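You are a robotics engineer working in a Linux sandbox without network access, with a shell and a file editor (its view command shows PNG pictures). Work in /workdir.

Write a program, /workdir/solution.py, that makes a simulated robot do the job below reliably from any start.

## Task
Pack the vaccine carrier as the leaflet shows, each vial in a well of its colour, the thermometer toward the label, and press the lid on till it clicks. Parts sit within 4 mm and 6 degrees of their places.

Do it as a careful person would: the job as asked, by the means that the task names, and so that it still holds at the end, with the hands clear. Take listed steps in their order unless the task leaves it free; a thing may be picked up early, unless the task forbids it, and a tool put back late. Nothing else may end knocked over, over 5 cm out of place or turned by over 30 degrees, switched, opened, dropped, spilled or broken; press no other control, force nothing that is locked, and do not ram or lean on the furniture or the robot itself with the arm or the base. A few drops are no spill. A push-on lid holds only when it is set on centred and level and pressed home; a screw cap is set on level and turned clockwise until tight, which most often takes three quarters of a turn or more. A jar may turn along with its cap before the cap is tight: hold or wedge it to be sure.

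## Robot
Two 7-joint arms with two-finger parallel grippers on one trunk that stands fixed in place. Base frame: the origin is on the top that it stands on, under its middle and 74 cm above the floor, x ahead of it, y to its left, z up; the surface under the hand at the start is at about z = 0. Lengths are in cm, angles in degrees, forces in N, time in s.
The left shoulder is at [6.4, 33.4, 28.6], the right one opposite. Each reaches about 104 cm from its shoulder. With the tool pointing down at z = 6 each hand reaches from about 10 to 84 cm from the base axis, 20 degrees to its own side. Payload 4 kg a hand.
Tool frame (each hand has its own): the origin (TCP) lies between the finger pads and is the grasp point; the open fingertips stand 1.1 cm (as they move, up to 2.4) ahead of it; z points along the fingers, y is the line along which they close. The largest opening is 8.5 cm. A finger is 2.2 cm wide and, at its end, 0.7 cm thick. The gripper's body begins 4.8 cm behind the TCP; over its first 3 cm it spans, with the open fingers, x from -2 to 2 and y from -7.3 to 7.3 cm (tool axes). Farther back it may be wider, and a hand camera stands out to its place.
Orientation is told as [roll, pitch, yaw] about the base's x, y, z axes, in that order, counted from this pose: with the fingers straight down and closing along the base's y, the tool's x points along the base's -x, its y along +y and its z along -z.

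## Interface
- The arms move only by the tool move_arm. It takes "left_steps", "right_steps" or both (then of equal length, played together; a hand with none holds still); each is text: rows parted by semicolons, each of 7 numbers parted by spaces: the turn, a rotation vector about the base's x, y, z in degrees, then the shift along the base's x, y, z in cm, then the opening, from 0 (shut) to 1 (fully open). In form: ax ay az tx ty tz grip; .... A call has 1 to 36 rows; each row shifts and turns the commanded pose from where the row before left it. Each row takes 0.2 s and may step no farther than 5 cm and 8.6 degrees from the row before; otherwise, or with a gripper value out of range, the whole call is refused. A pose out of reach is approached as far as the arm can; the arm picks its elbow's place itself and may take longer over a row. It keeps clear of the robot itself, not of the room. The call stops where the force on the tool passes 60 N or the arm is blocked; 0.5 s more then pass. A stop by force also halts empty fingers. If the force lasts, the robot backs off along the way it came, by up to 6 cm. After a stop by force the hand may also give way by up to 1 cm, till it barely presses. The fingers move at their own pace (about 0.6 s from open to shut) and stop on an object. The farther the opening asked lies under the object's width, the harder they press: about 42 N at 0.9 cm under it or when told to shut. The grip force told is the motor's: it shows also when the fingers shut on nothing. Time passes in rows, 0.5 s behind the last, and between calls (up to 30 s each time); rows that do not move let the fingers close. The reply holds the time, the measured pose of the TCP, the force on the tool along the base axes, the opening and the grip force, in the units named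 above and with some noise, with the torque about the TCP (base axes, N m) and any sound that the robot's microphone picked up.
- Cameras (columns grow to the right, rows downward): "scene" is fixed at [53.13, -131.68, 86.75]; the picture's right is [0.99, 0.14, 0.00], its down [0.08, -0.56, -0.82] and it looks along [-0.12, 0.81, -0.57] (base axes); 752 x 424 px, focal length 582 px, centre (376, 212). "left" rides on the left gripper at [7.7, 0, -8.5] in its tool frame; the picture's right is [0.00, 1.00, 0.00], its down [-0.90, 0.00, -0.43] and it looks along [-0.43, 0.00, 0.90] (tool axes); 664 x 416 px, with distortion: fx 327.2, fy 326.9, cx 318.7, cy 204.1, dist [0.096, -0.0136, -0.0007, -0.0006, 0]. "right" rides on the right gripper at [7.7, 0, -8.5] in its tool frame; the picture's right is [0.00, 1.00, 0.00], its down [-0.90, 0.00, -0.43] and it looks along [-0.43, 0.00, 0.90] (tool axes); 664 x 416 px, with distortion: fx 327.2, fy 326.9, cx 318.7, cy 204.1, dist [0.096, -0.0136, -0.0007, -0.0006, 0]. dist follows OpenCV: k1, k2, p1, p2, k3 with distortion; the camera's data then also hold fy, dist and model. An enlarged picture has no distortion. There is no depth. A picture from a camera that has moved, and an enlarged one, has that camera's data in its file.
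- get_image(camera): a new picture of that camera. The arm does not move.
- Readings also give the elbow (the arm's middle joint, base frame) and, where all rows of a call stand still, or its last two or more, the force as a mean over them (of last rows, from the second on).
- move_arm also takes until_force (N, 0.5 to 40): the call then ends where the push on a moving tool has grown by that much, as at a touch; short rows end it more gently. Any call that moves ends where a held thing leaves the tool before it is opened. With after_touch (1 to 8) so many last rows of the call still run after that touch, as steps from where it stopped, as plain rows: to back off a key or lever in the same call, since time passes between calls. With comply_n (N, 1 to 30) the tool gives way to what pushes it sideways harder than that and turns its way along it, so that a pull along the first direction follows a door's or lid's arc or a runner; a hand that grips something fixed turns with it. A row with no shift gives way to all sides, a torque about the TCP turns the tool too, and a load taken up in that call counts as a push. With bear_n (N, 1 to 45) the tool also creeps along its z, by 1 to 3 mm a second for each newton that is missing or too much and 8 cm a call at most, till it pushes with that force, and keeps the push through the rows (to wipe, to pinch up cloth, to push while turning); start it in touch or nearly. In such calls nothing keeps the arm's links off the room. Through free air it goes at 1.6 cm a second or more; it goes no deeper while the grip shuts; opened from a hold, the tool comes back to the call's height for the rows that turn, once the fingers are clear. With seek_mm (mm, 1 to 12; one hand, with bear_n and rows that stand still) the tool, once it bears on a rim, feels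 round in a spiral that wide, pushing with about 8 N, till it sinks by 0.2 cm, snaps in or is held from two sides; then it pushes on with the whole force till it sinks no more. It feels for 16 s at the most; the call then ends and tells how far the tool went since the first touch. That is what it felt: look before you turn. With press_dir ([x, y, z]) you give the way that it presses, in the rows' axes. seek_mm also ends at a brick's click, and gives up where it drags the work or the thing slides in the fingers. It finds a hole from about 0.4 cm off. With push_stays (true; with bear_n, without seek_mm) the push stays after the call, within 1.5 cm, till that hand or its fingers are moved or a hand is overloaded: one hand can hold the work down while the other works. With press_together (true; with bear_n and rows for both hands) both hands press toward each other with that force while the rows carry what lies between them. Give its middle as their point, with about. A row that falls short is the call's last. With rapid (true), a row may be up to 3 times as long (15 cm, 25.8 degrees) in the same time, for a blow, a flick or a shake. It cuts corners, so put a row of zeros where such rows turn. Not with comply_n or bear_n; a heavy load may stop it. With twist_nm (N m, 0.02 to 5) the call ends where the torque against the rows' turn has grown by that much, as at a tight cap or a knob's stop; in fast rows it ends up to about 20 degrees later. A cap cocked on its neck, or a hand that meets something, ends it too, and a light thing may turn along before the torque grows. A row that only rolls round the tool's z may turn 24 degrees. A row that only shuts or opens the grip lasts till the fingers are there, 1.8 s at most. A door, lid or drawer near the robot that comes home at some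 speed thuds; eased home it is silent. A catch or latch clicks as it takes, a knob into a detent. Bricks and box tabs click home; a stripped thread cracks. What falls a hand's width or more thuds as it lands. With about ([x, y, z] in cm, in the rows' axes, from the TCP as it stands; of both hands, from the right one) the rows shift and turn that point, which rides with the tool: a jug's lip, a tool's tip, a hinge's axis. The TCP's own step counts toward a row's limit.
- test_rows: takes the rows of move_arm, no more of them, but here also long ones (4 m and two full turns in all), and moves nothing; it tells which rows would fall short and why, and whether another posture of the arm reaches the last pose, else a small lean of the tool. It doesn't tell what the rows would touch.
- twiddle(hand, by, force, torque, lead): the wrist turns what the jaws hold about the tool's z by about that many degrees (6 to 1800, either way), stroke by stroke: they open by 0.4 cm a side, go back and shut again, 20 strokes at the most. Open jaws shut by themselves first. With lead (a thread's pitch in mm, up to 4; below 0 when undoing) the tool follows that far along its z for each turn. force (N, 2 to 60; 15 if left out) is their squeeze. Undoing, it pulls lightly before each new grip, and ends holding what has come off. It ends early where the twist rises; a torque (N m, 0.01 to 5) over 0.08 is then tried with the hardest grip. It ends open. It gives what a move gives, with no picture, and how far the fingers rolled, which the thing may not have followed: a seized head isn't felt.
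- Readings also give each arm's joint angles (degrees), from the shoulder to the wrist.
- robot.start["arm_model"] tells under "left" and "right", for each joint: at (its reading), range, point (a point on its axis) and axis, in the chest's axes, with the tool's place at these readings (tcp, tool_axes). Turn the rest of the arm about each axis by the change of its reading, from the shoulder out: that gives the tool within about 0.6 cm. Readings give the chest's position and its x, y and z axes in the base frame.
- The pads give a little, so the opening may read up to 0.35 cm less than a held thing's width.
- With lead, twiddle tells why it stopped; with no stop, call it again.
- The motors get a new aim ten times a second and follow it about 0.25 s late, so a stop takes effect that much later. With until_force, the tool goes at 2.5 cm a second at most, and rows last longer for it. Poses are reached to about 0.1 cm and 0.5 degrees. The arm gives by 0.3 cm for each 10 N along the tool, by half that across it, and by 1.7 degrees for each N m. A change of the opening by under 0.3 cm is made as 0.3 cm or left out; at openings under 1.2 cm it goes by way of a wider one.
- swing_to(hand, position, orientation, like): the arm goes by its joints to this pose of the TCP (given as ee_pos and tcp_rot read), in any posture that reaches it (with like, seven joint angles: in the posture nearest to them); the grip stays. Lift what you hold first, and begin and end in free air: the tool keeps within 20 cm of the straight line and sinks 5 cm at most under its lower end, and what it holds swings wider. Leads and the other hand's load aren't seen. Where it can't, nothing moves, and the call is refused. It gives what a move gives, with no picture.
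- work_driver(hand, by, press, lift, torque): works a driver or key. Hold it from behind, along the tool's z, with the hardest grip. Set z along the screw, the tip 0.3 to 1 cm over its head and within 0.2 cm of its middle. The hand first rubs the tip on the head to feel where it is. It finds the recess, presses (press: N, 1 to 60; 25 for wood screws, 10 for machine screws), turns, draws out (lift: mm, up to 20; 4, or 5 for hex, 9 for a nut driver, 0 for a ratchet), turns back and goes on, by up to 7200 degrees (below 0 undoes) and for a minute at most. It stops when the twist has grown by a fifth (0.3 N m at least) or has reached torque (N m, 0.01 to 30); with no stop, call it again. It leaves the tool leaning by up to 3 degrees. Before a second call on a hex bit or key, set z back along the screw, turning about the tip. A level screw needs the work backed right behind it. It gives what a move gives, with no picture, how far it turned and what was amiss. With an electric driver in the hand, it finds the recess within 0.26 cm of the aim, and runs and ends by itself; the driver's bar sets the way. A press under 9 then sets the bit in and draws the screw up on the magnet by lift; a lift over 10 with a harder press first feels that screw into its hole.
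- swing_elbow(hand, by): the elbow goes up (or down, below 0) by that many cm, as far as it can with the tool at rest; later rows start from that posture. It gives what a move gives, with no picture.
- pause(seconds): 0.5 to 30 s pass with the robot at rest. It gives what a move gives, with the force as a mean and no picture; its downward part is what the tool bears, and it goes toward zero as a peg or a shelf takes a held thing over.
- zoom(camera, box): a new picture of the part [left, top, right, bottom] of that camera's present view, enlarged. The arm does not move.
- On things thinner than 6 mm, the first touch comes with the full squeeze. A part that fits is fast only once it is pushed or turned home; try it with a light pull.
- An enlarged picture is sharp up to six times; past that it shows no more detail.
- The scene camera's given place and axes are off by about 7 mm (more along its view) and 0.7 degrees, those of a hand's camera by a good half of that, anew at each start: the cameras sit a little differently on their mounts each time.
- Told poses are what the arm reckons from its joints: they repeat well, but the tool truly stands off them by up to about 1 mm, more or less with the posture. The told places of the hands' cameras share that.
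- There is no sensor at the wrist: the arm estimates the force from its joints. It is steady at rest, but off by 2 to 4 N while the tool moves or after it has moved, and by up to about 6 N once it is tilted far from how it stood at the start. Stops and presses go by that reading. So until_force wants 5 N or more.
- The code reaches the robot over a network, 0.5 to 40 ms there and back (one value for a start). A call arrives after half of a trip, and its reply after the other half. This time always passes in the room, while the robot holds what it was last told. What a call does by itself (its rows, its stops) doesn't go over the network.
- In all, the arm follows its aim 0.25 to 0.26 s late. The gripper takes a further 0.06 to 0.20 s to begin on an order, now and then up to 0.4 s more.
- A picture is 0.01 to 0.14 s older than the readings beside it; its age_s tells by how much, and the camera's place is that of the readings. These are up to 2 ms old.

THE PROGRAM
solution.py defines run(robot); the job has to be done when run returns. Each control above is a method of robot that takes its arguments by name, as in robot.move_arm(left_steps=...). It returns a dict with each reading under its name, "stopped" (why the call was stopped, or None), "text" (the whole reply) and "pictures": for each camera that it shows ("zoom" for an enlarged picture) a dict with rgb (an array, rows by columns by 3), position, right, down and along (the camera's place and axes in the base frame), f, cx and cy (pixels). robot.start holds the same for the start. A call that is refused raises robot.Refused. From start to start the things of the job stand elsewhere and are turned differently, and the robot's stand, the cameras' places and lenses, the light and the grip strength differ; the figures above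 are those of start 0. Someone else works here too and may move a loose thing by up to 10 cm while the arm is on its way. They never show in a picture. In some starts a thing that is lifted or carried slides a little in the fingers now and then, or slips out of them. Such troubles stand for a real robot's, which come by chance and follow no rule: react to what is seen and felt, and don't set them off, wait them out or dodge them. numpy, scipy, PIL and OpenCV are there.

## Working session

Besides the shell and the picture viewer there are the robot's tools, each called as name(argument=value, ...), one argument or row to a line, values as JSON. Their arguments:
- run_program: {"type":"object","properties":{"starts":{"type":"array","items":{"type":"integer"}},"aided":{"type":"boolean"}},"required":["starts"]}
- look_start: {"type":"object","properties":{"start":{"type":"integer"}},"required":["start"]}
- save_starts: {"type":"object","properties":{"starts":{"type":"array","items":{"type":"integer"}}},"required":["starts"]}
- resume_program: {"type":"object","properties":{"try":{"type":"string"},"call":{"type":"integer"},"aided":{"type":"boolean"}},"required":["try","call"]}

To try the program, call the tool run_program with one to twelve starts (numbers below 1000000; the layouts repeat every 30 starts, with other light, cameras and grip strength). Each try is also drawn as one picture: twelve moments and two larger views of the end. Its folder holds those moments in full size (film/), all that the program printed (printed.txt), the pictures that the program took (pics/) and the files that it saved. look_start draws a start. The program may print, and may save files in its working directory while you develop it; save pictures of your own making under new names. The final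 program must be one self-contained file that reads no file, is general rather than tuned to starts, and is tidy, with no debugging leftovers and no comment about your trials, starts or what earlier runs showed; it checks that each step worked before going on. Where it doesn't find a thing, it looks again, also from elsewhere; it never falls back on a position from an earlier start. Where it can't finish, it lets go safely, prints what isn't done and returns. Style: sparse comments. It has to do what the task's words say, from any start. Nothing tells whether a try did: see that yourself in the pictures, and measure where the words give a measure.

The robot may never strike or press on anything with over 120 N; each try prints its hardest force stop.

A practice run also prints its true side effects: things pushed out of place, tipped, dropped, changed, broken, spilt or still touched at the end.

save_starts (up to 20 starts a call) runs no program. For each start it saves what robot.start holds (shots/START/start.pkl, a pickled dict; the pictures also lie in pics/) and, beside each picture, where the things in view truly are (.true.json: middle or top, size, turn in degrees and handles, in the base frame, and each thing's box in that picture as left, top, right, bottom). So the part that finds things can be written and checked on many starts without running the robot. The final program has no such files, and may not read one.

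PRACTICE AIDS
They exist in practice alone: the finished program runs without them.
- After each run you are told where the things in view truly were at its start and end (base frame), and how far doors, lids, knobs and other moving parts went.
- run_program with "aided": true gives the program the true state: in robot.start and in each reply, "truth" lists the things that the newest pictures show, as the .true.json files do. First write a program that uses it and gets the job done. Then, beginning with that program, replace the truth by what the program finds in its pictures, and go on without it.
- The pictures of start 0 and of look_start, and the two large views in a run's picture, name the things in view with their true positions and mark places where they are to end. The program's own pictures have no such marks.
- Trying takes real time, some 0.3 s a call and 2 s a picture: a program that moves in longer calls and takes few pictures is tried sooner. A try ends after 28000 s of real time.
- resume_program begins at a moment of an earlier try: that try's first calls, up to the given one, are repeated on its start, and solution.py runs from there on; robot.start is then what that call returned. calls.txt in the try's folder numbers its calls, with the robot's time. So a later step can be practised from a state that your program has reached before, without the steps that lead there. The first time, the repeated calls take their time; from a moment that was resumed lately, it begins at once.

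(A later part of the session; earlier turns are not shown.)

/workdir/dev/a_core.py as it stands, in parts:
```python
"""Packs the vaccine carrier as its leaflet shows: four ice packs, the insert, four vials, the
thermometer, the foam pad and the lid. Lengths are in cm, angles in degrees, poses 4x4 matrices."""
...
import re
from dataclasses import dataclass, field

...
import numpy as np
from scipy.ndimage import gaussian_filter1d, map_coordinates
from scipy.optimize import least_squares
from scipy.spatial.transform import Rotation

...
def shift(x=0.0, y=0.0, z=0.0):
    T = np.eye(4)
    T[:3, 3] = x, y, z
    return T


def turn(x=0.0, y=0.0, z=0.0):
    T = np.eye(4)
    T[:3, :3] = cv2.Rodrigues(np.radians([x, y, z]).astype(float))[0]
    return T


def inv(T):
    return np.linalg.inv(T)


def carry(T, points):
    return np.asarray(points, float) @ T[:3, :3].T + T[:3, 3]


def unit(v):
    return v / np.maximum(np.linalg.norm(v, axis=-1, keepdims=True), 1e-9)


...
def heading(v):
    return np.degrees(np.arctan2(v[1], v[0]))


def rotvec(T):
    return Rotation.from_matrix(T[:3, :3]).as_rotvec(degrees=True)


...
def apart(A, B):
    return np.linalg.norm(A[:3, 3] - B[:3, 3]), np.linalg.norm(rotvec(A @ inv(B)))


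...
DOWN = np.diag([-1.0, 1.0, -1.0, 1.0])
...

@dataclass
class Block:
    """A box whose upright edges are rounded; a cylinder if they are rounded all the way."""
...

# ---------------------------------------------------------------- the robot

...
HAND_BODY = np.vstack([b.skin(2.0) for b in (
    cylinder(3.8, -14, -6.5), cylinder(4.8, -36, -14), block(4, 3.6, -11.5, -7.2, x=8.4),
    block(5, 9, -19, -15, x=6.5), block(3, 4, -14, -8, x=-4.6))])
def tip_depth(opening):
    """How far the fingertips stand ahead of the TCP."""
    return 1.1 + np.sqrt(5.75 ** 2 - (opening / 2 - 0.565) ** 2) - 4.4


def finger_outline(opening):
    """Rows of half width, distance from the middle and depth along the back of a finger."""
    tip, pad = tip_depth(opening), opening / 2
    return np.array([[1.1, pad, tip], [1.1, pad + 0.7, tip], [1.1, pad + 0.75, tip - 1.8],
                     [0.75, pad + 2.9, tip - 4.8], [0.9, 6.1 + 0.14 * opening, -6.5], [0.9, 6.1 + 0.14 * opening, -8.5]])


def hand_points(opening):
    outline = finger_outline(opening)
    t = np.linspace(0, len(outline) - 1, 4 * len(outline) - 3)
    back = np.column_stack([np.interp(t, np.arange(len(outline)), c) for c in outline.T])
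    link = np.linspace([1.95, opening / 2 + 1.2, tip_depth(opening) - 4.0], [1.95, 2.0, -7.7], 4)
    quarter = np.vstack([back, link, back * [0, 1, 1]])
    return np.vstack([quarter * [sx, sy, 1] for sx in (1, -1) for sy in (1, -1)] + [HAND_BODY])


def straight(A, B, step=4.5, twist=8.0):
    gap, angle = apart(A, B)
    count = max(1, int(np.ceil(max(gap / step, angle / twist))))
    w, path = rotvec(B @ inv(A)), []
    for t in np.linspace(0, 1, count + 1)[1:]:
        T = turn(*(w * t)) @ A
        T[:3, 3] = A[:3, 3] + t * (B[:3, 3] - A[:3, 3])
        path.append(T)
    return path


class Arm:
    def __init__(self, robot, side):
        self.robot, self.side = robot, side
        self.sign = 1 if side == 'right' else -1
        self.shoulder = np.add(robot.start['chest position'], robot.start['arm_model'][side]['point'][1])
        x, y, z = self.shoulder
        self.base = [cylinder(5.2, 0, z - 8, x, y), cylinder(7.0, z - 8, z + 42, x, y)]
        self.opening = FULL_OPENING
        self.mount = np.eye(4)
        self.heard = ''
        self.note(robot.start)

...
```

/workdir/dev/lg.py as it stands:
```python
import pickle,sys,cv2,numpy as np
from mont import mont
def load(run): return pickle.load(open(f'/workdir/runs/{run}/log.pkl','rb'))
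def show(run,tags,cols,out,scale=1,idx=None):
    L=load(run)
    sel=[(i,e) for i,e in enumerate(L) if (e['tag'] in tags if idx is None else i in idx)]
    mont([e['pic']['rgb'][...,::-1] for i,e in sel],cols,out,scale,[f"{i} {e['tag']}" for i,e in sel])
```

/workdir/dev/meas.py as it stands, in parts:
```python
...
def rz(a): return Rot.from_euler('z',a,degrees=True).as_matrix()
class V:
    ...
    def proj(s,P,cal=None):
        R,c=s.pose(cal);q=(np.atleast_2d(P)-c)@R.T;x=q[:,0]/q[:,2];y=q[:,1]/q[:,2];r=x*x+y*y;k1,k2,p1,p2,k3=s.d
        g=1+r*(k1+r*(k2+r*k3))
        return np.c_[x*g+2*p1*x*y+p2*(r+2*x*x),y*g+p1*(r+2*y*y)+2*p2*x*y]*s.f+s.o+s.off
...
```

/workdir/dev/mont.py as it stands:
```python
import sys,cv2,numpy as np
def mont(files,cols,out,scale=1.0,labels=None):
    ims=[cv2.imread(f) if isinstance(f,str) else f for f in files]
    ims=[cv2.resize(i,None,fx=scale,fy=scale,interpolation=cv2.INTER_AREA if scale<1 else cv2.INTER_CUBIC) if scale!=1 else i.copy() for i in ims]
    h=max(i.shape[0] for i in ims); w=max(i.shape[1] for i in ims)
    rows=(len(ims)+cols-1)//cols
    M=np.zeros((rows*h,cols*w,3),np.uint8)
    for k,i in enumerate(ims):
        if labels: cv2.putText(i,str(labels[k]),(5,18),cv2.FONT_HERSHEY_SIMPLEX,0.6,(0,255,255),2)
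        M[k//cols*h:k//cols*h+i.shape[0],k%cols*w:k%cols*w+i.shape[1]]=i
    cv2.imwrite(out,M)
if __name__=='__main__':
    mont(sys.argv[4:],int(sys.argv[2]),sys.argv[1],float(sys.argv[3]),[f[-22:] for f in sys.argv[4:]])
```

View /workdir/dev/m1.png

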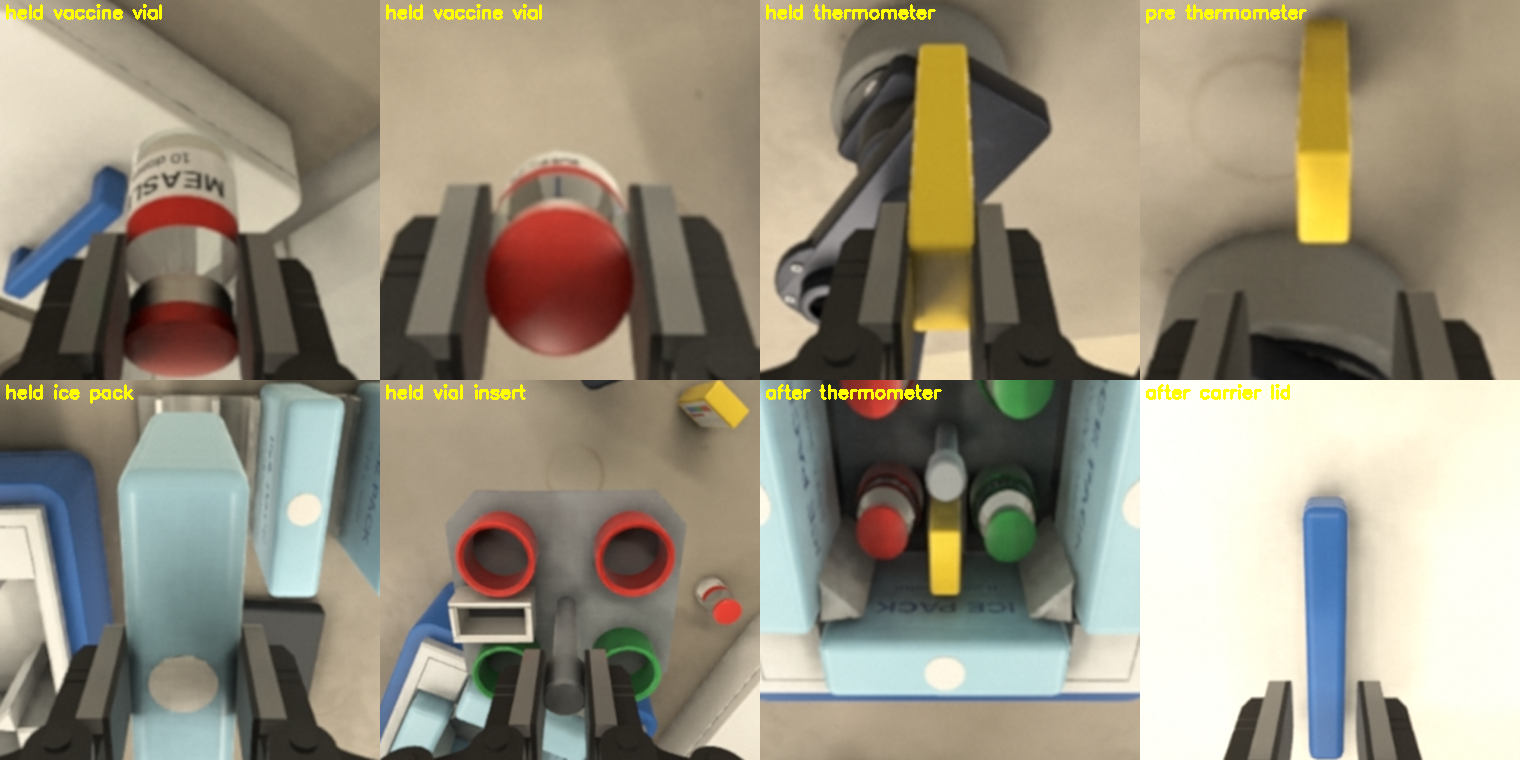

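```bash
cd /workdir/dev; cat > m_col.py <<'E'
from meas import *
import glob,json,pickle
import collections
S=collections.defaultdict(list)
spots={'ice pack':[('ice',[(3,0,9.5),(-3,0,9.5)]),('disc',[(0,0,9.5)])],'vaccine vial':[('red',[(0,0,5)])],'diluent vial':[('green',[(0,0,5)])],'thermometer':[('yellow',[(0,0,6.8)])],
 'foam pad':[('foam',[(3,3,1.6),(-3,-3,1.6)]),('by foam',[(8,0,0),(-8,0,0),(0,8,0),(0,-8,0)])],'carrier lid':[('handle',[(2,0,9.2),(-2,0,9.2)]),('lid',[(0,6,6.2),(0,-6,6.2)])],'vial insert':[('plate',[(0,3,.4)])]}
for run in ['009_start3']+[f'010_start{s}' for s in (0,1,2,4,6,7,8)]:
    L=load(run);row=collections.defaultdict(list);meds=[]
    for e in L:
        if e['cam']!='right': continue
        v=V(e['pic'])
        if e['tag']=='survey': meds.append(np.median(v.rgb[:240].reshape(-1,3),0))
        if not e['tag'].startswith(('pre','high','survey')): continue
        for t in e['truth']:
            if t['tilt']>3 or t['foot_top_z'][0]>.5: continue
            for c,pts in spots.get(t['name'],[]):
                uv=v.proj(np.array(pts,float)@rz(t['yaw']).T+[*t['centre'][:2],t['foot_top_z'][0]]).round().astype(int)
                for u,w in uv:
                    if 3<u<660 and 3<w<225: row[c].append(v.rgb[w-1:w+2,u-1:u+2].mean((0,1)))
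    tb=np.median(meds,0);print(run,'table',tb,np.log(tb/tb[1]).round(2)[[0,2]],np.round(np.array(meds)[:,1]))
    print('   ',' '.join(f"{c}{np.median(x,0).round().astype(int)}" for c,x in row.items()))
    for c,x in row.items(): S[c]+=list(np.array(x)/tb)
for c,x in S.items():
    x=np.log(np.array(x)+.03);print(c,len(x),'r-g',np.percentile(x[:,0]-x[:,1],[10,50,90]).round(2),'b-g',np.percentile(x[:,2]-x[:,1],[10,50,90]).round(2),'lum',np.percentile(x.max(1),[10,50,90]).round(2))
E
python3 m_col.py; python3 - <<'E'
import cv2,numpy as np
r=[]
for s in range(40):
  for c in('left','right'):
    m=np.median(cv2.imread(f'/workdir/shots/{s}/pics/000_{c}.png')[:240,:,::-1].reshape(-1,3),0);r.append([m[1],*np.log(m/m[1])[[0,2]]])
print(np.percentile(r,[0,10,50,90,100],axis=0).round(2))
E
```

```text
009_start3 table [127. 132. 127.] [-0.04 -0.04] [145. 144. 130. 128. 132.]
    ice[152 197 217] disc[210 220 216] foam[59 65 68] by foam[114 114 106] green[ 59 143  80] yellow[218 199  69] handle[ 50  93 156] lid[187 197 194] plate[ 92 102 106] red[178  61  54]
010_start0 table [140. 137. 123.] [ 0.02 -0.11] [153. 137. 141. 132. 130.]
    ice[160 201 212] disc[213 217 210] foam[65 68 68] by foam[130 128 111] red[175  61  52] handle[ 56  99 158] lid[210 214 200] plate[101  78  78] green[ 63 149  78] yellow[224 203  94]
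010_start1 table [160. 148. 133.] [ 0.08 -0.11] [172. 167. 143. 148. 148.]
    ice[188 223 233] disc[251 245 231] foam[81 80 79] by foam[160 147 131] red[217  70  59] green[ 78 179  91] handle[ 69 112 175] lid[254 252 235] yellow[243 207  86] plate[120 121 119]
010_start2 table [137. 131. 120.] [ 0.04 -0.09] [161. 158. 131. 110. 127.]
    ice[163 198 205] disc[209 210 202] foam[67 68 68] by foam[110 105  92] red[182  57  49] green[ 56 132  70] handle[ 52  90 143] lid[191 188 180] yellow[203 175  74] plate[94 96 95]
010_start4 table [198. 182. 156.] [ 0.08 -0.15] [193. 197. 182. 162. 154.]
    ice[210 244 244] disc[255 255 240] by foam[171 157 132] foam[93 91 85] red[234  69  55] green[ 80 178  87] handle[ 77 124 182] lid[255 246 222] plate[124 123 114] yellow[251 215  71]
010_start6 table [168. 157. 144.] [ 0.07 -0.09] [173. 172. 157. 140. 139.]
    ice[190 223 231] disc[237 236 231] foam[77 76 77] by foam[159 147 138] red[207  64  56] green[ 70 156  86] yellow[219 188  86] handle[ 62 103 163] lid[220 213 204] plate[95 94 93]
010_start7 table [128. 130. 125.] [-0.02 -0.04] [154. 144. 130. 121. 118.]
    ice[152 197 216] disc[209 216 216] foam[61 68 72] by foam[125 129 120] green[ 52 134  74] red[172  58  54] yellow[200 183  61] handle[ 48  87 144] lid[182 192 193] plate[72 80 84]
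010_start8 table [137. 136. 127.] [ 0.01 -0.07] [157. 146. 136. 129. 136.]
    ice[153 195 210] disc[212 215 209] by foam[136 134 122] foam[65 69 72] red[193  67  62] green[ 60 147  80] handle[ 52  93 152] lid[199 204 197] plate[105 114 116] yellow[227 202  62]
ice 288 r-g [-0.25 -0.24 -0.2 ] b-g [0.12 0.14 0.16] lum [0.43 0.53 0.61]
disc 164 r-g [-0.08 -0.04 -0.01] b-g [0.02 0.05 0.09] lum [0.42 0.53 0.62]
foam 62 r-g [-0.08 -0.06 -0.03] b-g [0.05 0.09 0.11] lum [-0.62 -0.52 -0.38]
by foam 120 r-g [-0.01  0.01  0.02] b-g [-0.04 -0.02  0.01] lum [-0.24 -0.02  0.08]
green 57 r-g [-0.89 -0.83 -0.57] b-g [-0.56 -0.51 -0.37] lum [-0.01  0.07  0.21]
yellow 39 r-g [0.06 0.09 0.12] b-g [-1.11 -0.93 -0.59] lum [0.23 0.39 0.56]
handle 54 r-g [-0.6  -0.54 -0.46] b-g [0.51 0.54 0.56] lum [0.13 0.21 0.29]
lid 78 r-g [-0.07 -0.04 -0.02] b-g [0.02 0.04 0.06] lum [0.35 0.44 0.56]
plate 21 r-g [-0.09 -0.07  0.02] b-g [0.06 0.08 0.09] lum [-0.39 -0.19 -0.06]
red 62 r-g [0.79 1.06 1.14] b-g [-0.08 -0.05  0.  ] lum [0.14 0.29 0.41]
[[ 1.100e+02 -9.000e-02 -1.900e-01]
 [ 1.270e+02 -4.000e-02 -1.200e-01]
 [ 1.435e+02  1.000e-02 -6.000e-02]
 [ 1.670e+02  6.000e-02  0.000e+00]
 [ 1.840e+02  1.200e-01  5.000e-02]]/workdir/dev/m_col.py:17: RuntimeWarning: invalid value encountered in cast
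  uv=v.proj(np.array(pts,float)@rz(t['yaw']).T+[*t['centre'][:2],t['foot_top_z'][0]]).round().astype(int)
```

```bash
cd /workdir/dev; ls ../runs/010_start4/pics | wc -l; python3 - <<'E'
import re
s=open('a_core.py').read()
a=s.index('@dataclass\nclass Block'); b=s.index('# ---------------------------------------------------------------- the robot')
new='''@dataclass(eq=False)
class Block:
    """A box with its upright edges rounded by `corner` and the others by `edge`. A hole is no
    solid: it is the patch that interrupts its colour."""
    pose: np.ndarray
    half: tuple
    corner: float = 0.0
    edge: float = 0.0
    colour: str = None
    hole: bool = False

    def moved(self, T):
        return replace(self, pose=T @ self.pose)

    def local(self, points):
        return (points - self.pose[:3, 3]) @ self.pose[:3, :3]

    def distance(self, points):
        q = np.abs(self.local(points)) - self.half
        flat = q[..., :2] + self.corner
        side = np.linalg.norm(np.maximum(flat, 0), axis=-1) + np.minimum(flat.max(-1), 0) - self.corner
        return np.hypot(np.maximum(side, 0), np.maximum(q[..., 2], 0)) + np.minimum(np.maximum(side, q[..., 2]), 0)

    def cuts(self, starts, ends):
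        """Which of these segments pass through the block."""
        p = self.local(starts)
        d = self.local(ends) - p + 1e-9
        a, b = (-np.array(self.half) - p) / d, (np.array(self.half) - p) / d
        enter, leave = np.minimum(a, b).max(1).clip(0), np.maximum(a, b).min(1).clip(None, 1)
        return (enter < leave) & (self.distance(starts + (enter + leave)[:, None] / 2 * (ends - starts)) < 0)

    def hull(self):
        around, up = np.meshgrid(np.radians(np.arange(5, 360, 10)), np.radians([-89, -65, -45, -25, -1, 1, 25, 45, 65, 89]))
        flat = np.stack([np.cos(around), np.sin(around), 0 * up], -1).reshape(-1, 3)
        up = up.reshape(-1, 1)
        core = np.subtract(self.half, [self.corner, self.corner, self.edge]) * np.sign(flat + up * [0, 0, 1])
        return carry(self.pose, core + flat * (self.corner - self.edge * (1 - np.cos(up))) + self.edge * np.sin(up) * [0, 0, 1])

    def skin(self, gap=1.5):
        axes = [np.linspace(-h, h, int(2 * h / gap) + 2) for h in self.half]
        points = np.array(list(itertools.product(*axes)))
        points = points[(np.abs(points) >= np.array(self.half) - 1e-6).any(1)]
        core = np.array(self.half[:2]) - self.corner
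        inner = np.clip(points[:, :2], -core, core)
        out = points[:, :2] - inner
        points[:, :2] = inner + unit(out) * np.minimum(np.linalg.norm(out, axis=1), self.corner)[:, None]
        return carry(self.pose, points)


def block(length, width, low, high, x=0.0, y=0.0, **style):
    return Block(shift(x, y, (low + high) / 2), (length / 2, width / 2, (high - low) / 2), **style)


def cylinder(radius, low, high, x=0.0, y=0.0, **style):
    return block(2 * radius, 2 * radius, low, high, x, y, corner=radius, **style)


def placed(blocks, T):
    return [b.moved(T) for b in blocks]


def clearance(points, obstacles):
    return min((b.distance(points).min() for b in obstacles if not b.hole), default=np.inf)


'''
s=s[:a]+new+s[b:]
s=s.replace('from dataclasses import dataclass, field','from dataclasses import dataclass, field, replace')
s=s.replace('from scipy.ndimage import gaussian_filter1d, map_coordinates\nfrom scipy.optimize import least_squares\n','from scipy.ndimage import gaussian_filter1d\nfrom scipy.spatial import cKDTree\n')
open('a_core.py','w').write(s)
E
cat > b_vision.py <<'E'


# ---------------------------------------------------------------- seeing

def ramp(x, low, high):
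    return np.clip((x - low) / (high - low), 0, 1)


def colour_maps(rgb, table):
    """How much each pixel looks like each paint, judged against the colour of the table."""
    level = np.log(rgb / table + 0.03)
    red, blue = level[..., 0] - level[..., 1] + 0.04, level[..., 2] - level[..., 1] - 0.05
    return {
        'ice': ramp(-red, 0.04, 0.15) * ramp(blue, -0.1, -0.03) * ramp(-blue, -0.36, -0.24) * ramp(level[..., 2], -1.2, -0.9),
        'blue': ramp(blue, 0.18, 0.38) * ramp(-red, 0.05, 0.2),
        'red': ramp(red, 0.25, 0.65),
        'green': ramp(np.minimum(-red, -blue), 0.1, 0.32),
        'yellow': ramp(-blue, 0.2, 0.5) * ramp(red, -0.2, -0.05) * ramp(-red, -0.55, -0.4),
        'light': level.min(2) / 0.5,
        'dark': -np.clip(level.max(2), -0.9, 0.1) / 0.4}


def sample(image, pixels):
    return cv2.remap(image, pixels.astype(np.float32), None, cv2.INTER_LINEAR, borderValue=0)


class View:
    def __init__(self, picture, arm):
        self.arm, self.tool, self.raw = arm, arm.pose, picture['rgb']
        self.told = shift(*picture['position'])
        self.told[:3, :3] = Rotation.from_matrix(np.transpose([picture[k] for k in ('right', 'down', 'along')])).as_matrix()
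        self.focal = np.array([picture['f'], picture.get('fy', picture['f'])])
        self.centre = np.array([picture['cx'], picture['cy']]) - 0.5
        self.dist = np.array(picture.get('dist', np.zeros(5)), float)
        self.rgb = cv2.GaussianBlur(self.raw.astype(np.float32), (0, 0), 0.7)
        self.paint = colour_maps(self.rgb, arm.table_colour)
        self.clear = np.ones(self.raw.shape[:2], np.float32)
        for quad in finger_hulls(arm.width):
            corners = self.project(carry(self.tool, quad)).astype(np.int32)
            cv2.fillConvexPoly(self.clear, cv2.convexHull(corners), 0)
        self.clear = cv2.erode(self.clear, np.ones((5, 5) if arm.calibrated else (25, 25), np.uint8))

    @property
    def pose(self):
        return self.told @ self.arm.mount

    @property
    def eye(self):
        return self.pose[:3, 3]

    def project(self, points):
        q = carry(inv(self.pose), points)
        x, y = np.moveaxis(np.clip(q[..., :2] / np.maximum(q[..., 2:], 1e-3), -1.6, 1.6), -1, 0)
        k1, k2, p1, p2, k3 = self.dist
        r = x * x + y * y
        gain = 1 + r * (k1 + r * (k2 + r * k3))
        bent = [x * gain + 2 * p1 * x * y + p2 * (r + 2 * x * x), y * gain + p1 * (r + 2 * y * y) + 2 * p2 * x * y]
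        return np.stack(bent, -1) * self.focal + self.centre

    def rays(self, pixels):
        flat = cv2.undistortPoints(((pixels - self.centre) / self.focal)[:, None], np.eye(3), self.dist)[:, 0]
        return unit(np.column_stack([flat, np.ones(len(flat))]) @ self.pose[:3, :3].T)

    def shows(self, points, solids):
        shown = sample(self.clear, self.project(points)[None])[0] > 0.99
        starts = points + 0.6 * unit(self.eye - points)
        for solid in solids:
            if shown.any() and not solid.hole:
                shown &= ~solid.cuts(starts, self.eye)
        return shown

    def outline(self, shape):
        """Points along the block's silhouette, and unit vectors that point out of it."""
        cloud = shape.hull()
        q = carry(inv(self.pose), cloud)
        flat = self.focal * q[:, :2] / np.maximum(q[:, 2:], 1.0)
        ring = cv2.convexHull(flat.astype(np.float32), returnPoints=False).ravel()
        ring = np.append(ring, ring[0])
        length = np.cumsum([0, *np.linalg.norm(np.diff(flat[ring], axis=0), axis=1) + 1e-6])
        count = int(np.clip(length[-1] / 4, 16, 160))
        at = np.interp((np.arange(count) + 0.5) / count * length[-1], length, np.arange(len(ring)))
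        a, b = cloud[ring[at.astype(int)]], cloud[ring[at.astype(int) + 1]]
        out = unit(np.cross(unit(a - self.eye), unit(b - a)))
        out *= np.sign(out @ (self.eye - shape.pose[:3, 3]))[:, None]
        return a + (at % 1)[:, None] * (b - a), out

    def edges(self, shapes, solids, reach):
        """For the visible outline points of the coloured shapes: point, outward direction, cm to
        the nearest fitting edge in the picture (NaN for none) and pixels per cm."""
        found = [np.zeros((0, 8))]
        for shape in (s for s in shapes if s.colour):
            points, out = self.outline(shape)
            beside = points + 0.2 * out
            shown = self.shows(points, []) & self.shows(beside, [*shapes, *solids])
            for other in (*shapes, *solids):
                if other.colour == shape.colour and not (other.hole or shape.hole):
                    shown &= ~other.cuts(beside, 2 * beside - self.eye)
            if not shown.any():
                continue
            points, out = points[shown], out[shown]
            at = self.project(points)
            step = (self.project(points + 0.01 * out) - at) / 0.01
            scale = np.linalg.norm(step, axis=1)
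            span = max(3, int(reach * np.median(scale)))
            offsets = np.arange(-span - 2, span + 2.1, 0.5)
            pixels = at[:, None] + offsets[:, None] * unit(step)[:, None]
            paint, clear = sample(self.paint[shape.colour], pixels), sample(self.clear, pixels) > 0.99
            drop = (paint[:, :-8] - paint[:, 8:]) * (-1 if shape.hole else 1) * clear[:, :-8] * clear[:, 8:]
            slope = np.linalg.norm(gaussian_filter1d(sample(self.rgb, pixels), 1.0, axis=1, order=1), axis=2)
            before, peak, after = slope[:, 3:-5], slope[:, 4:-4], slope[:, 5:-3]
            merit = np.minimum(drop, 0.8) * (peak >= np.maximum(before, after)) * peak ** 0.3 * (drop > 0.3)
            best = (merit / (1 + (offsets[4:-4] / span) ** 2)).argmax(1)
            pick = np.arange(len(best)), best
            bend = np.minimum(before[pick] - 2 * peak[pick] + after[pick], -1e-6)
            gap = (offsets[4 + best] + 0.25 * (before[pick] - after[pick]) / bend) / scale
            found.append(np.column_stack([points, out, np.where(merit[pick] > 0, gap, np.nan), scale]))
        return np.vstack(found)


def twist(x):
    return shift(*x[:3]) @ turn(*x[3:])


def leverage(edges, frame):
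    """How far each outline point moves outward for a unit twist in this frame."""
    points, out = carry(inv(frame), edges[:, :3]), edges[:, 3:6] @ frame[:3, :3]
    return np.hstack([out, np.radians(np.cross(points, out))])


def solve(rows, edges, so_far, doubt, reach):
    """The robust least-squares step that closes the gaps; `doubt` is the spread of each unknown."""
    good = ~np.isnan(edges[:, 6])
    rows, gap, scale = rows[good], edges[good, 6], edges[good, 7]
    stiffness, step = 1 / np.square(np.maximum(doubt, 1e-5)), np.zeros(len(doubt))
    for share in (1.0, 0.6, 0.4, 0.25, 0.25):
        miss = (gap - rows @ step) * scale / np.maximum(0.7, share * reach * scale)
        weighted = rows.T * (scale / (1 + miss ** 2)) ** 2
        step = np.linalg.solve(weighted @ rows + np.diag(stiffness), weighted @ gap - stiffness * so_far)
    return step


def agreeing(edges):
    return np.abs(edges[:, 6] * edges[:, 7]) < np.maximum(1.3, 0.06 * edges[:, 7])


@dataclass
class Fit:
    pose: np.ndarray
    seen: np.ndarray
    agreed: np.ndarray

    @property
    def support(self):
        return self.agreed.sum() / max(self.seen.sum(), 12)


REACHES = (1.2, 0.8, 0.5, 0.25, 0.12, 0.1)


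def fit(shapes, pose, views, doubt, solids=(), frame=None, reaches=REACHES):
    """Moves the shapes, by twists in `frame`, until their outlines lie on the pictures' edges."""
    frame = pose if frame is None else frame
    x, T = np.zeros(6), pose
    for reach in reaches:
        edges = np.vstack([view.edges(placed(shapes, T), solids, reach) for view in views])
        x += solve(leverage(edges, frame @ shift(*x[:3])), edges, x, np.array(doubt), reach)
        T = frame @ twist(x) @ inv(frame) @ pose
    last = [view.edges(placed(shapes, T), solids, 0.1) for view in views]
    return Fit(T, np.array([len(e) for e in last]), np.array([agreeing(e).sum() for e in last]))


def calibrate(arm, shapes, pose, views, solids):
    """Finds how the camera truly sits on the hand from views of one standing thing."""
    x, doubt = np.zeros(12), np.array([3, 3, 0, 0, 0, 10, 0.4, 0.4, 0.4, 0.7, 0.7, 0.7])
    for reach in REACHES:
        edges = [view.edges(placed(shapes, pose @ twist(x[:6])), solids, reach) for view in views]
        rows = np.vstack([np.hstack([leverage(e, pose @ shift(*x[:3])), -leverage(e, view.pose)]) for e, view in zip(edges, views)])
        x += solve(rows, np.vstack(edges), x, doubt, reach)
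        arm.mount = twist(x[6:])
    return fit(shapes, pose @ twist(x[:6]), views, STANDING, solids, reaches=REACHES[-2:])


STANDING = (3, 3, 0, 0, 0, 20)
CELL = 0.4


def stencil(shape, size):
    """Weights that answer to the block's footprint against the strip around it."""
    corners = (shape.hull()[:, :2] / CELL + size // 2) * 16
    inside = cv2.fillConvexPoly(np.zeros((size, size), np.uint8), cv2.convexHull(corners.astype(np.int32)), 1, shift=4)
    around = cv2.dilate(inside, cv2.getStructuringElement(cv2.MORPH_ELLIPSE, (5, 5))) - inside
    return (inside / inside.sum() - around / around.sum()).astype(np.float32) * (-1 if shape.hole else 1)


def likely_places(shapes, view, middle, radius, yaws, count):
    """Where on the table, and how turned, these shapes would best explain the picture's colours."""
    shapes = [s for s in shapes if s.colour]
    ticks = np.arange(-radius, radius, CELL)
    x, y = np.meshgrid(middle[0] + ticks, middle[1] + ticks)
    plans = []
    for shape in shapes:
        pixels = view.project(np.stack([x, y, np.full_like(x, shape.hull()[:, 2].max())], -1))
        plans.append(sample(view.paint[shape.colour] * view.clear, pixels))
    size = 2 * int(max(np.linalg.norm(s.hull()[:, :2], axis=1).max() for s in shapes) / CELL + 4) + 1
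    scores = np.array([sum(cv2.filter2D(plan, -1, stencil(s.moved(turn(z=yaw)), size)) for s, plan in zip(shapes, plans))
                       for yaw in yaws]) / len(shapes)
    best, places = scores.max(0), []
    while len(places) < count and best.max() > 0.2:
        row, column = np.unravel_index(best.argmax(), best.shape)
        places.append(shift(x[row, column], y[row, column]) @ turn(z=yaws[scores[:, row, column].argmax()]))
        cv2.circle(best, (int(column), int(row)), max(6, size // 4), 0, -1)
    return places
E
python3 - <<'E'
s=open('/workdir/dev/a_core.py').read()
a=s.index('def finger_outline'); b=s.index('def straight')
s=s[:a]+'''def finger_outline(opening):
    """Rows of half width, distance from the middle and depth along the back of a finger."""
    tip, pad = tip_depth(opening), opening / 2
    return np.array([[1.1, pad, tip], [1.1, pad + 0.7, tip], [1.1, pad + 0.8, tip - 1.8], [1.3, pad + 1.6, tip - 3.7],
                     [1.3, pad + 3.0, tip - 4.6], [0.9, 6.1 + 0.14 * opening, -6.5], [0.9, 6.1 + 0.14 * opening, -8.5]])


def finger_hulls(opening):
    """Convex pieces that cover the fingers as the hand's camera sees them."""
    tip, pad = tip_depth(opening), opening / 2
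    outline = finger_outline(opening)
    pieces = [outline[:4], [*outline[3:6] + [0.5, 0, 0], [1.95, pad, tip - 3.9], [1.95, 0.8, -6.5]]]
    pieces[0] = [*pieces[0], [1.1, pad, tip - 3.9]]
    return [np.vstack([np.multiply(piece, [sx, sy, 1]) for sx in (1, -1)]) for piece in pieces for sy in (1, -1)]


def hand_points(opening):
    outline = finger_outline(opening)
    t = np.linspace(0, len(outline) - 1, 3 * len(outline) - 2)
    back = np.column_stack([np.interp(t, np.arange(len(outline)), c) for c in outline.T])
    link = np.linspace([1.95, opening / 2 + 1.2, tip_depth(opening) - 4.0], [1.95, 2.0, -7.7], 4)
    quarter = np.vstack([back, link, back * [0, 1, 1]])
    return np.vstack([quarter * [sx, sy, 1] for sx in (1, -1) for sy in (1, -1)] + [HAND_BODY])


'''+s[b:]
open('/workdir/dev/a_core.py','w').write(s)
E
cat > c_things.py <<'E'


# ---------------------------------------------------------------- the things

def four(*blocks):
    return [b.moved(turn(z=90 * k)) for k in range(4) for b in blocks]


CARRIER = [block(18.6, 18.6, 8.7, 9.7, colour='blue', hole=True), block(17, 17, 0, 2.0),
           *four(block(20.4, 2.1, 0, 8.7, y=9.4), block(18.6, 1.0, 8.7, 9.7, y=8.8), block(3, 3, 2, 9.7, 6.85, 6.85))]
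PACK = [block(10.5, 2.8, 0, 9.5, corner=0.45, edge=0.45, colour='ice'), cylinder(1.0, 9.5, 9.54, colour='ice', hole=True)]
INSERT = [*(cylinder(1.5, 0.4, 2.05, x, y, colour='red' if x < 0 else 'green') for x in (-2.7, 2.7) for y in (-2.7, 2.7)),
          block(1.75, 3.3, 0.4, 2.4, y=-3.1, colour='light'), block(10, 10, 0, 0.4, corner=2.2),
          cylinder(0.45, 0.4, 5.8), cylinder(0.7, 5.8, 7.2)]


def vial(colour):
    return [cylinder(1.06, 4.7, 5.0, colour=colour), cylinder(1.2, 2.2, 2.8, colour=colour),
            cylinder(1.2, 0, 3.6), cylinder(1.05, 3.6, 4.7)]


THERMOMETER = [block(2.7, 1.2, 0, 6.8, colour='yellow')]
FOAM = [block(10.2, 10.2, 0, 1.6, corner=0.3, edge=0.3, colour='dark'), block(1.8, 1.8, 1.6, 3.4)]
LID = [block(10.8, 1.4, 8.0, 9.2, corner=0.3, edge=0.3, colour='blue'),
       *(block(1.2, 1.4, 6.2, 8.2, x, corner=0.3, colour='blue') for x in (-4.8, 4.8)), block(21, 21, 0, 6.2, corner=1.5)]
E
cat > h.py <<'E'
import os,pickle,types
for f in('a_core','b_vision','c_things'): exec(compile(open(f'/workdir/dev/{f}.py').read(),f,'exec'))
from mont import mont
def load(run): return pickle.load(open(f'/workdir/runs/{run}/log.pkl','rb'))
def tpose(t): return shift(*t['centre'][:2],t['foot_top_z'][0])@turn(z=t['yaw'])
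class FakeArm:
    def __init__(s,table): s.mount=np.eye(4);s.calibrated=True;s.table_colour=table
    def view(s,e):
        s.pose=e['pose'];s.width=e['width'];v=View(e['pic'],s);v.e=e;return v
def fake(L,cam='right'):
    a=FakeArm(np.median([np.median(e['pic']['rgb'][:240].reshape(-1,3),0) for e in L if e['cam']==cam and e['tag'] in('survey','carrier')],0).astype(np.float32));return a
def draw(v,shapes,solids=(),zoom=1,reach=.1,crop=None):
    im=v.raw[...,::-1].copy();m=v.clear<.5;im[m]=im[m]//2+np.array([60,0,60],np.uint8)
    im=cv2.resize(im,None,fx=zoom,fy=zoom,interpolation=cv2.INTER_CUBIC)
    E=v.edges(shapes,solids,reach)
    if len(E):
        uv=(v.project(E[:,:3])+.5)*zoom
        for p,ok,g in zip(uv,agreeing(E),E[:,6]): cv2.circle(im,(int(p[0]),int(p[1])),1,(0,255,0) if ok else (0,0,255) if np.isnan(g) else (0,255,255),-1)
        if crop:
            c=((uv.min(0)+uv.max(0))/2).astype(int);h=int(max((uv.max(0)-uv.min(0)).max()/2+10,crop/2))
            im=cv2.resize(cv2.getRectSubPix(im,(2*h,2*h),(float(c[0]),float(c[1]))),(crop,crop),interpolation=cv2.INTER_AREA)
    elif crop: im=cv2.resize(im,(crop,crop))
    return im
SH={'ice pack':PACK,'vial insert':INSERT,'vaccine vial':vial('red'),'diluent vial':vial('green'),'thermometer':THERMOMETER,'foam pad':FOAM,'carrier lid':LID,'vaccine carrier':CARRIER}
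E
cat > t1.py <<'E'
from h import *
import time
L=load('006_start3');print(L[0].keys())
a=fake(L)
V=[a.view(e) for e in L if e['tag']=='carrier']
C=tpose([t for t in L[0]['truth'] if t['name']=='vaccine carrier'][0])
t=time.time();f=calibrate(a,CARRIER,C,V,[]);print(time.time()-t,f.pose[:3,3],heading(f.pose[:,0]),f.seen,f.agreed,a.mount[:3,3],rotvec(a.mount),np.load('cal3.npy'))
E
python3 t1.py
```

```text
238
dict_keys(['tag', 'cam', 'zoom', 'pic', 'truth', 'read'])Traceback (most recent call last):
  File "/workdir/dev/t1.py", line 5, in <module>
    V=[a.view(e) for e in L if e['tag']=='carrier']
       ~~~~~~^^^
  File "/workdir/dev/h.py", line 9, in view
    s.pose=e['pose'];s.width=e['width'];v=View(e['pic'],s);v.e=e;return v
           ~^^^^^^^^
KeyError: 'pose'
```

```bash
cd /workdir/dev; python3 - <<'E'
s=open('h.py').read()
s=s.replace("        s.pose=e['pose'];","        if 'pose' not in e:\n            r=e['read'];T=shift(*r[e['cam']+'_ee_pos']);T[:3,:3]=Rotation.from_euler('xyz',r[e['cam']+'_tcp_rot'],degrees=True).as_matrix();e['pose']=T@DOWN;e['width']=r[e['cam']+'_grip_width']\n        s.pose=e['pose'];")
open('h.py','w').write(s)
E
cat > t1.py <<'E'
from h import *
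import time
L=load('010_start6');a=fake(L)
V=[a.view(e) for e in L if e['cam']=='right']
tr=lambda v,n:[t for t in v.e['truth'] if t['name']==n]
C=tpose(tr(V[1],'vaccine carrier')[0])
t=time.time();f=calibrate(a,CARRIER,C,[v for v in V if v.e['tag']=='survey'],[]);print(time.time()-t,f.pose[:3,3],heading(f.pose[:,0]),f.seen,f.agreed,a.mount[:3,3],rotvec(a.mount))
ims=[]
for n in SH:
  for tag in('pre','held','over'):
    c=[v for v in V if v.e['tag']==tag+' '+n]
    if not c: continue
    v=c[-1];T=min([tpose(t) for t in tr(v,n)],key=lambda T:apart(T,v.tool)[0])
    t=time.time();f=fit(SH[n],T,[v],STANDING if tag=='pre' else (1,1,1,5,5,5),frame=T@shift(z=SH[n][0].hull()[:,2].max()))
    d=inv(T)@f.pose;print(tag,n,round(time.time()-t,2),f.seen,f.agreed,d[:3,3].round(2),rotvec(d).round(1))
    ims.append(draw(v,placed(SH[n],f.pose),zoom=3,crop=260))
mont(ims,6,'m1.png')
E
python3 t1.py
```

```text
Traceback (most recent call last):
  File "/workdir/dev/t1.py", line 6, in <module>
    C=tpose(tr(V[1],'vaccine carrier')[0])
            ~~~~~~~~~~~~~~~~~~~~~~~~~~^^^
IndexError: list index out of range
```

View /workdir/dev/m1.png

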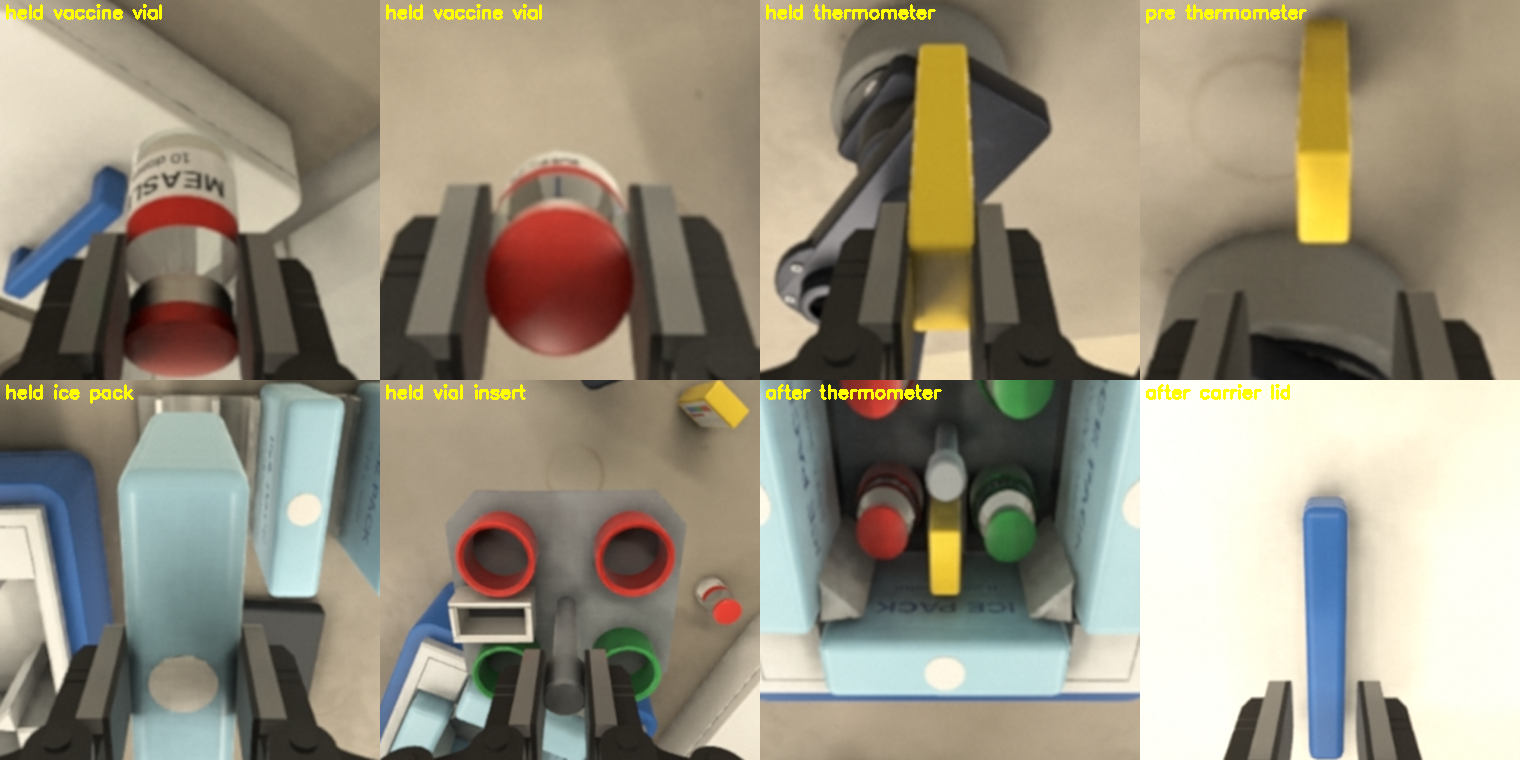

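```bash
cd /workdir/dev; sed -i "s/^C=tpose.*/C=tpose(sum([tr(v,'vaccine carrier') for v in V],[])[0])/; s/if v.e\['tag'\]=='survey'\],\[\])/if v.e['tag'] in('survey','after ice pack','high ice pack')][:9],[])/" t1.py; python3 t1.py
```

```text
0.1956632137298584 [ 3.15283310e+01 -1.09036043e+01 -1.01496023e-08] -45.09181051777292 [  7  15 111 146 145  75 148   0 135] [  7  13  75 145 144  19 147   0 133] [-0.09893467  0.42879196 -0.06057695] [0.03365858 0.7281356  0.38817099]
pre ice pack 0.02 [153] [125] [-0.04  0.08  0.  ] [ 0.   0.  -0.5]
held ice pack 0.02 [139] [121] [-0.08  0.15  0.12] [ 0.4  1.2 -0.4]
over ice pack 0.02 [140] [109] [-0.16 -0.01  0.16] [-0.   1.7 -0.4]
pre vial insert 0.06 [188] [142] [-0.05 -0.08  0.  ] [-0.  0. -0.]
held vial insert 0.07 [225] [162] [ 0.01 -0.12  0.35] [-0.3  0.1  0.1]
over vial insert 0.06 [227] [175] [0.09 0.04 0.44] [-1.3 -0.9 -0.5]
pre vaccine vial 0.02 [46] [27] [-0.05  0.    0.  ] [ 0.   0.  -6.4]
held vaccine vial 0.02 [28] [18] [0.03 0.05 0.11] [ 0.4 -0.6  0.3]
over vaccine vial 0.02 [32] [31] [0.69 0.57 1.38] [ 4.4 -5.5 -0. ]
pre diluent vial 0.02 [48] [25] [-0.19  0.02  0.  ] [  0.    0.  -11.8]
held diluent vial 0.02 [30] [22] [-0.01  0.04  0.11] [ 0.5 -0.7  0.7]
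over diluent vial 0.02 [31] [29] [0.45 0.54 1.3 ] [ 2.8 -4.6  0.2]
pre thermometer 0.01 [53] [52] [ 0.15  0.01 -0.  ] [ 0.  -0.  -0.6]
held thermometer 0.01 [41] [41] [ 0.2   0.06 -0.05] [ 0.5 -0.3  0.5]
over thermometer 0.01 [44] [35] [-0.23  0.03  2.04] [ 0.2  0.6 -0.5]
pre foam pad 0.02 [160] [84] [-0.23  0.03  0.  ] [ 0.  -0.   0.2]
held foam pad 0.02 [124] [66] [-0.88 -0.79 -0.65] [-6.7  5.6 -2.8]
over foam pad 0.02 [147] [96] [ 0.78  0.67 -1.58] [10.8 -0.7  0.4]
pre carrier lid 0.03 [145] [69] [0.14 0.   0.  ] [-0. -0.  0.]
held carrier lid 0.03 [104] [75] [-0.54 -0.62  0.65] [-4.6  6.9 -0.3]
over carrier lid 0.03 [109] [80] [-0.8   0.07  0.77] [ 0.4  4.4 -0.5]
```

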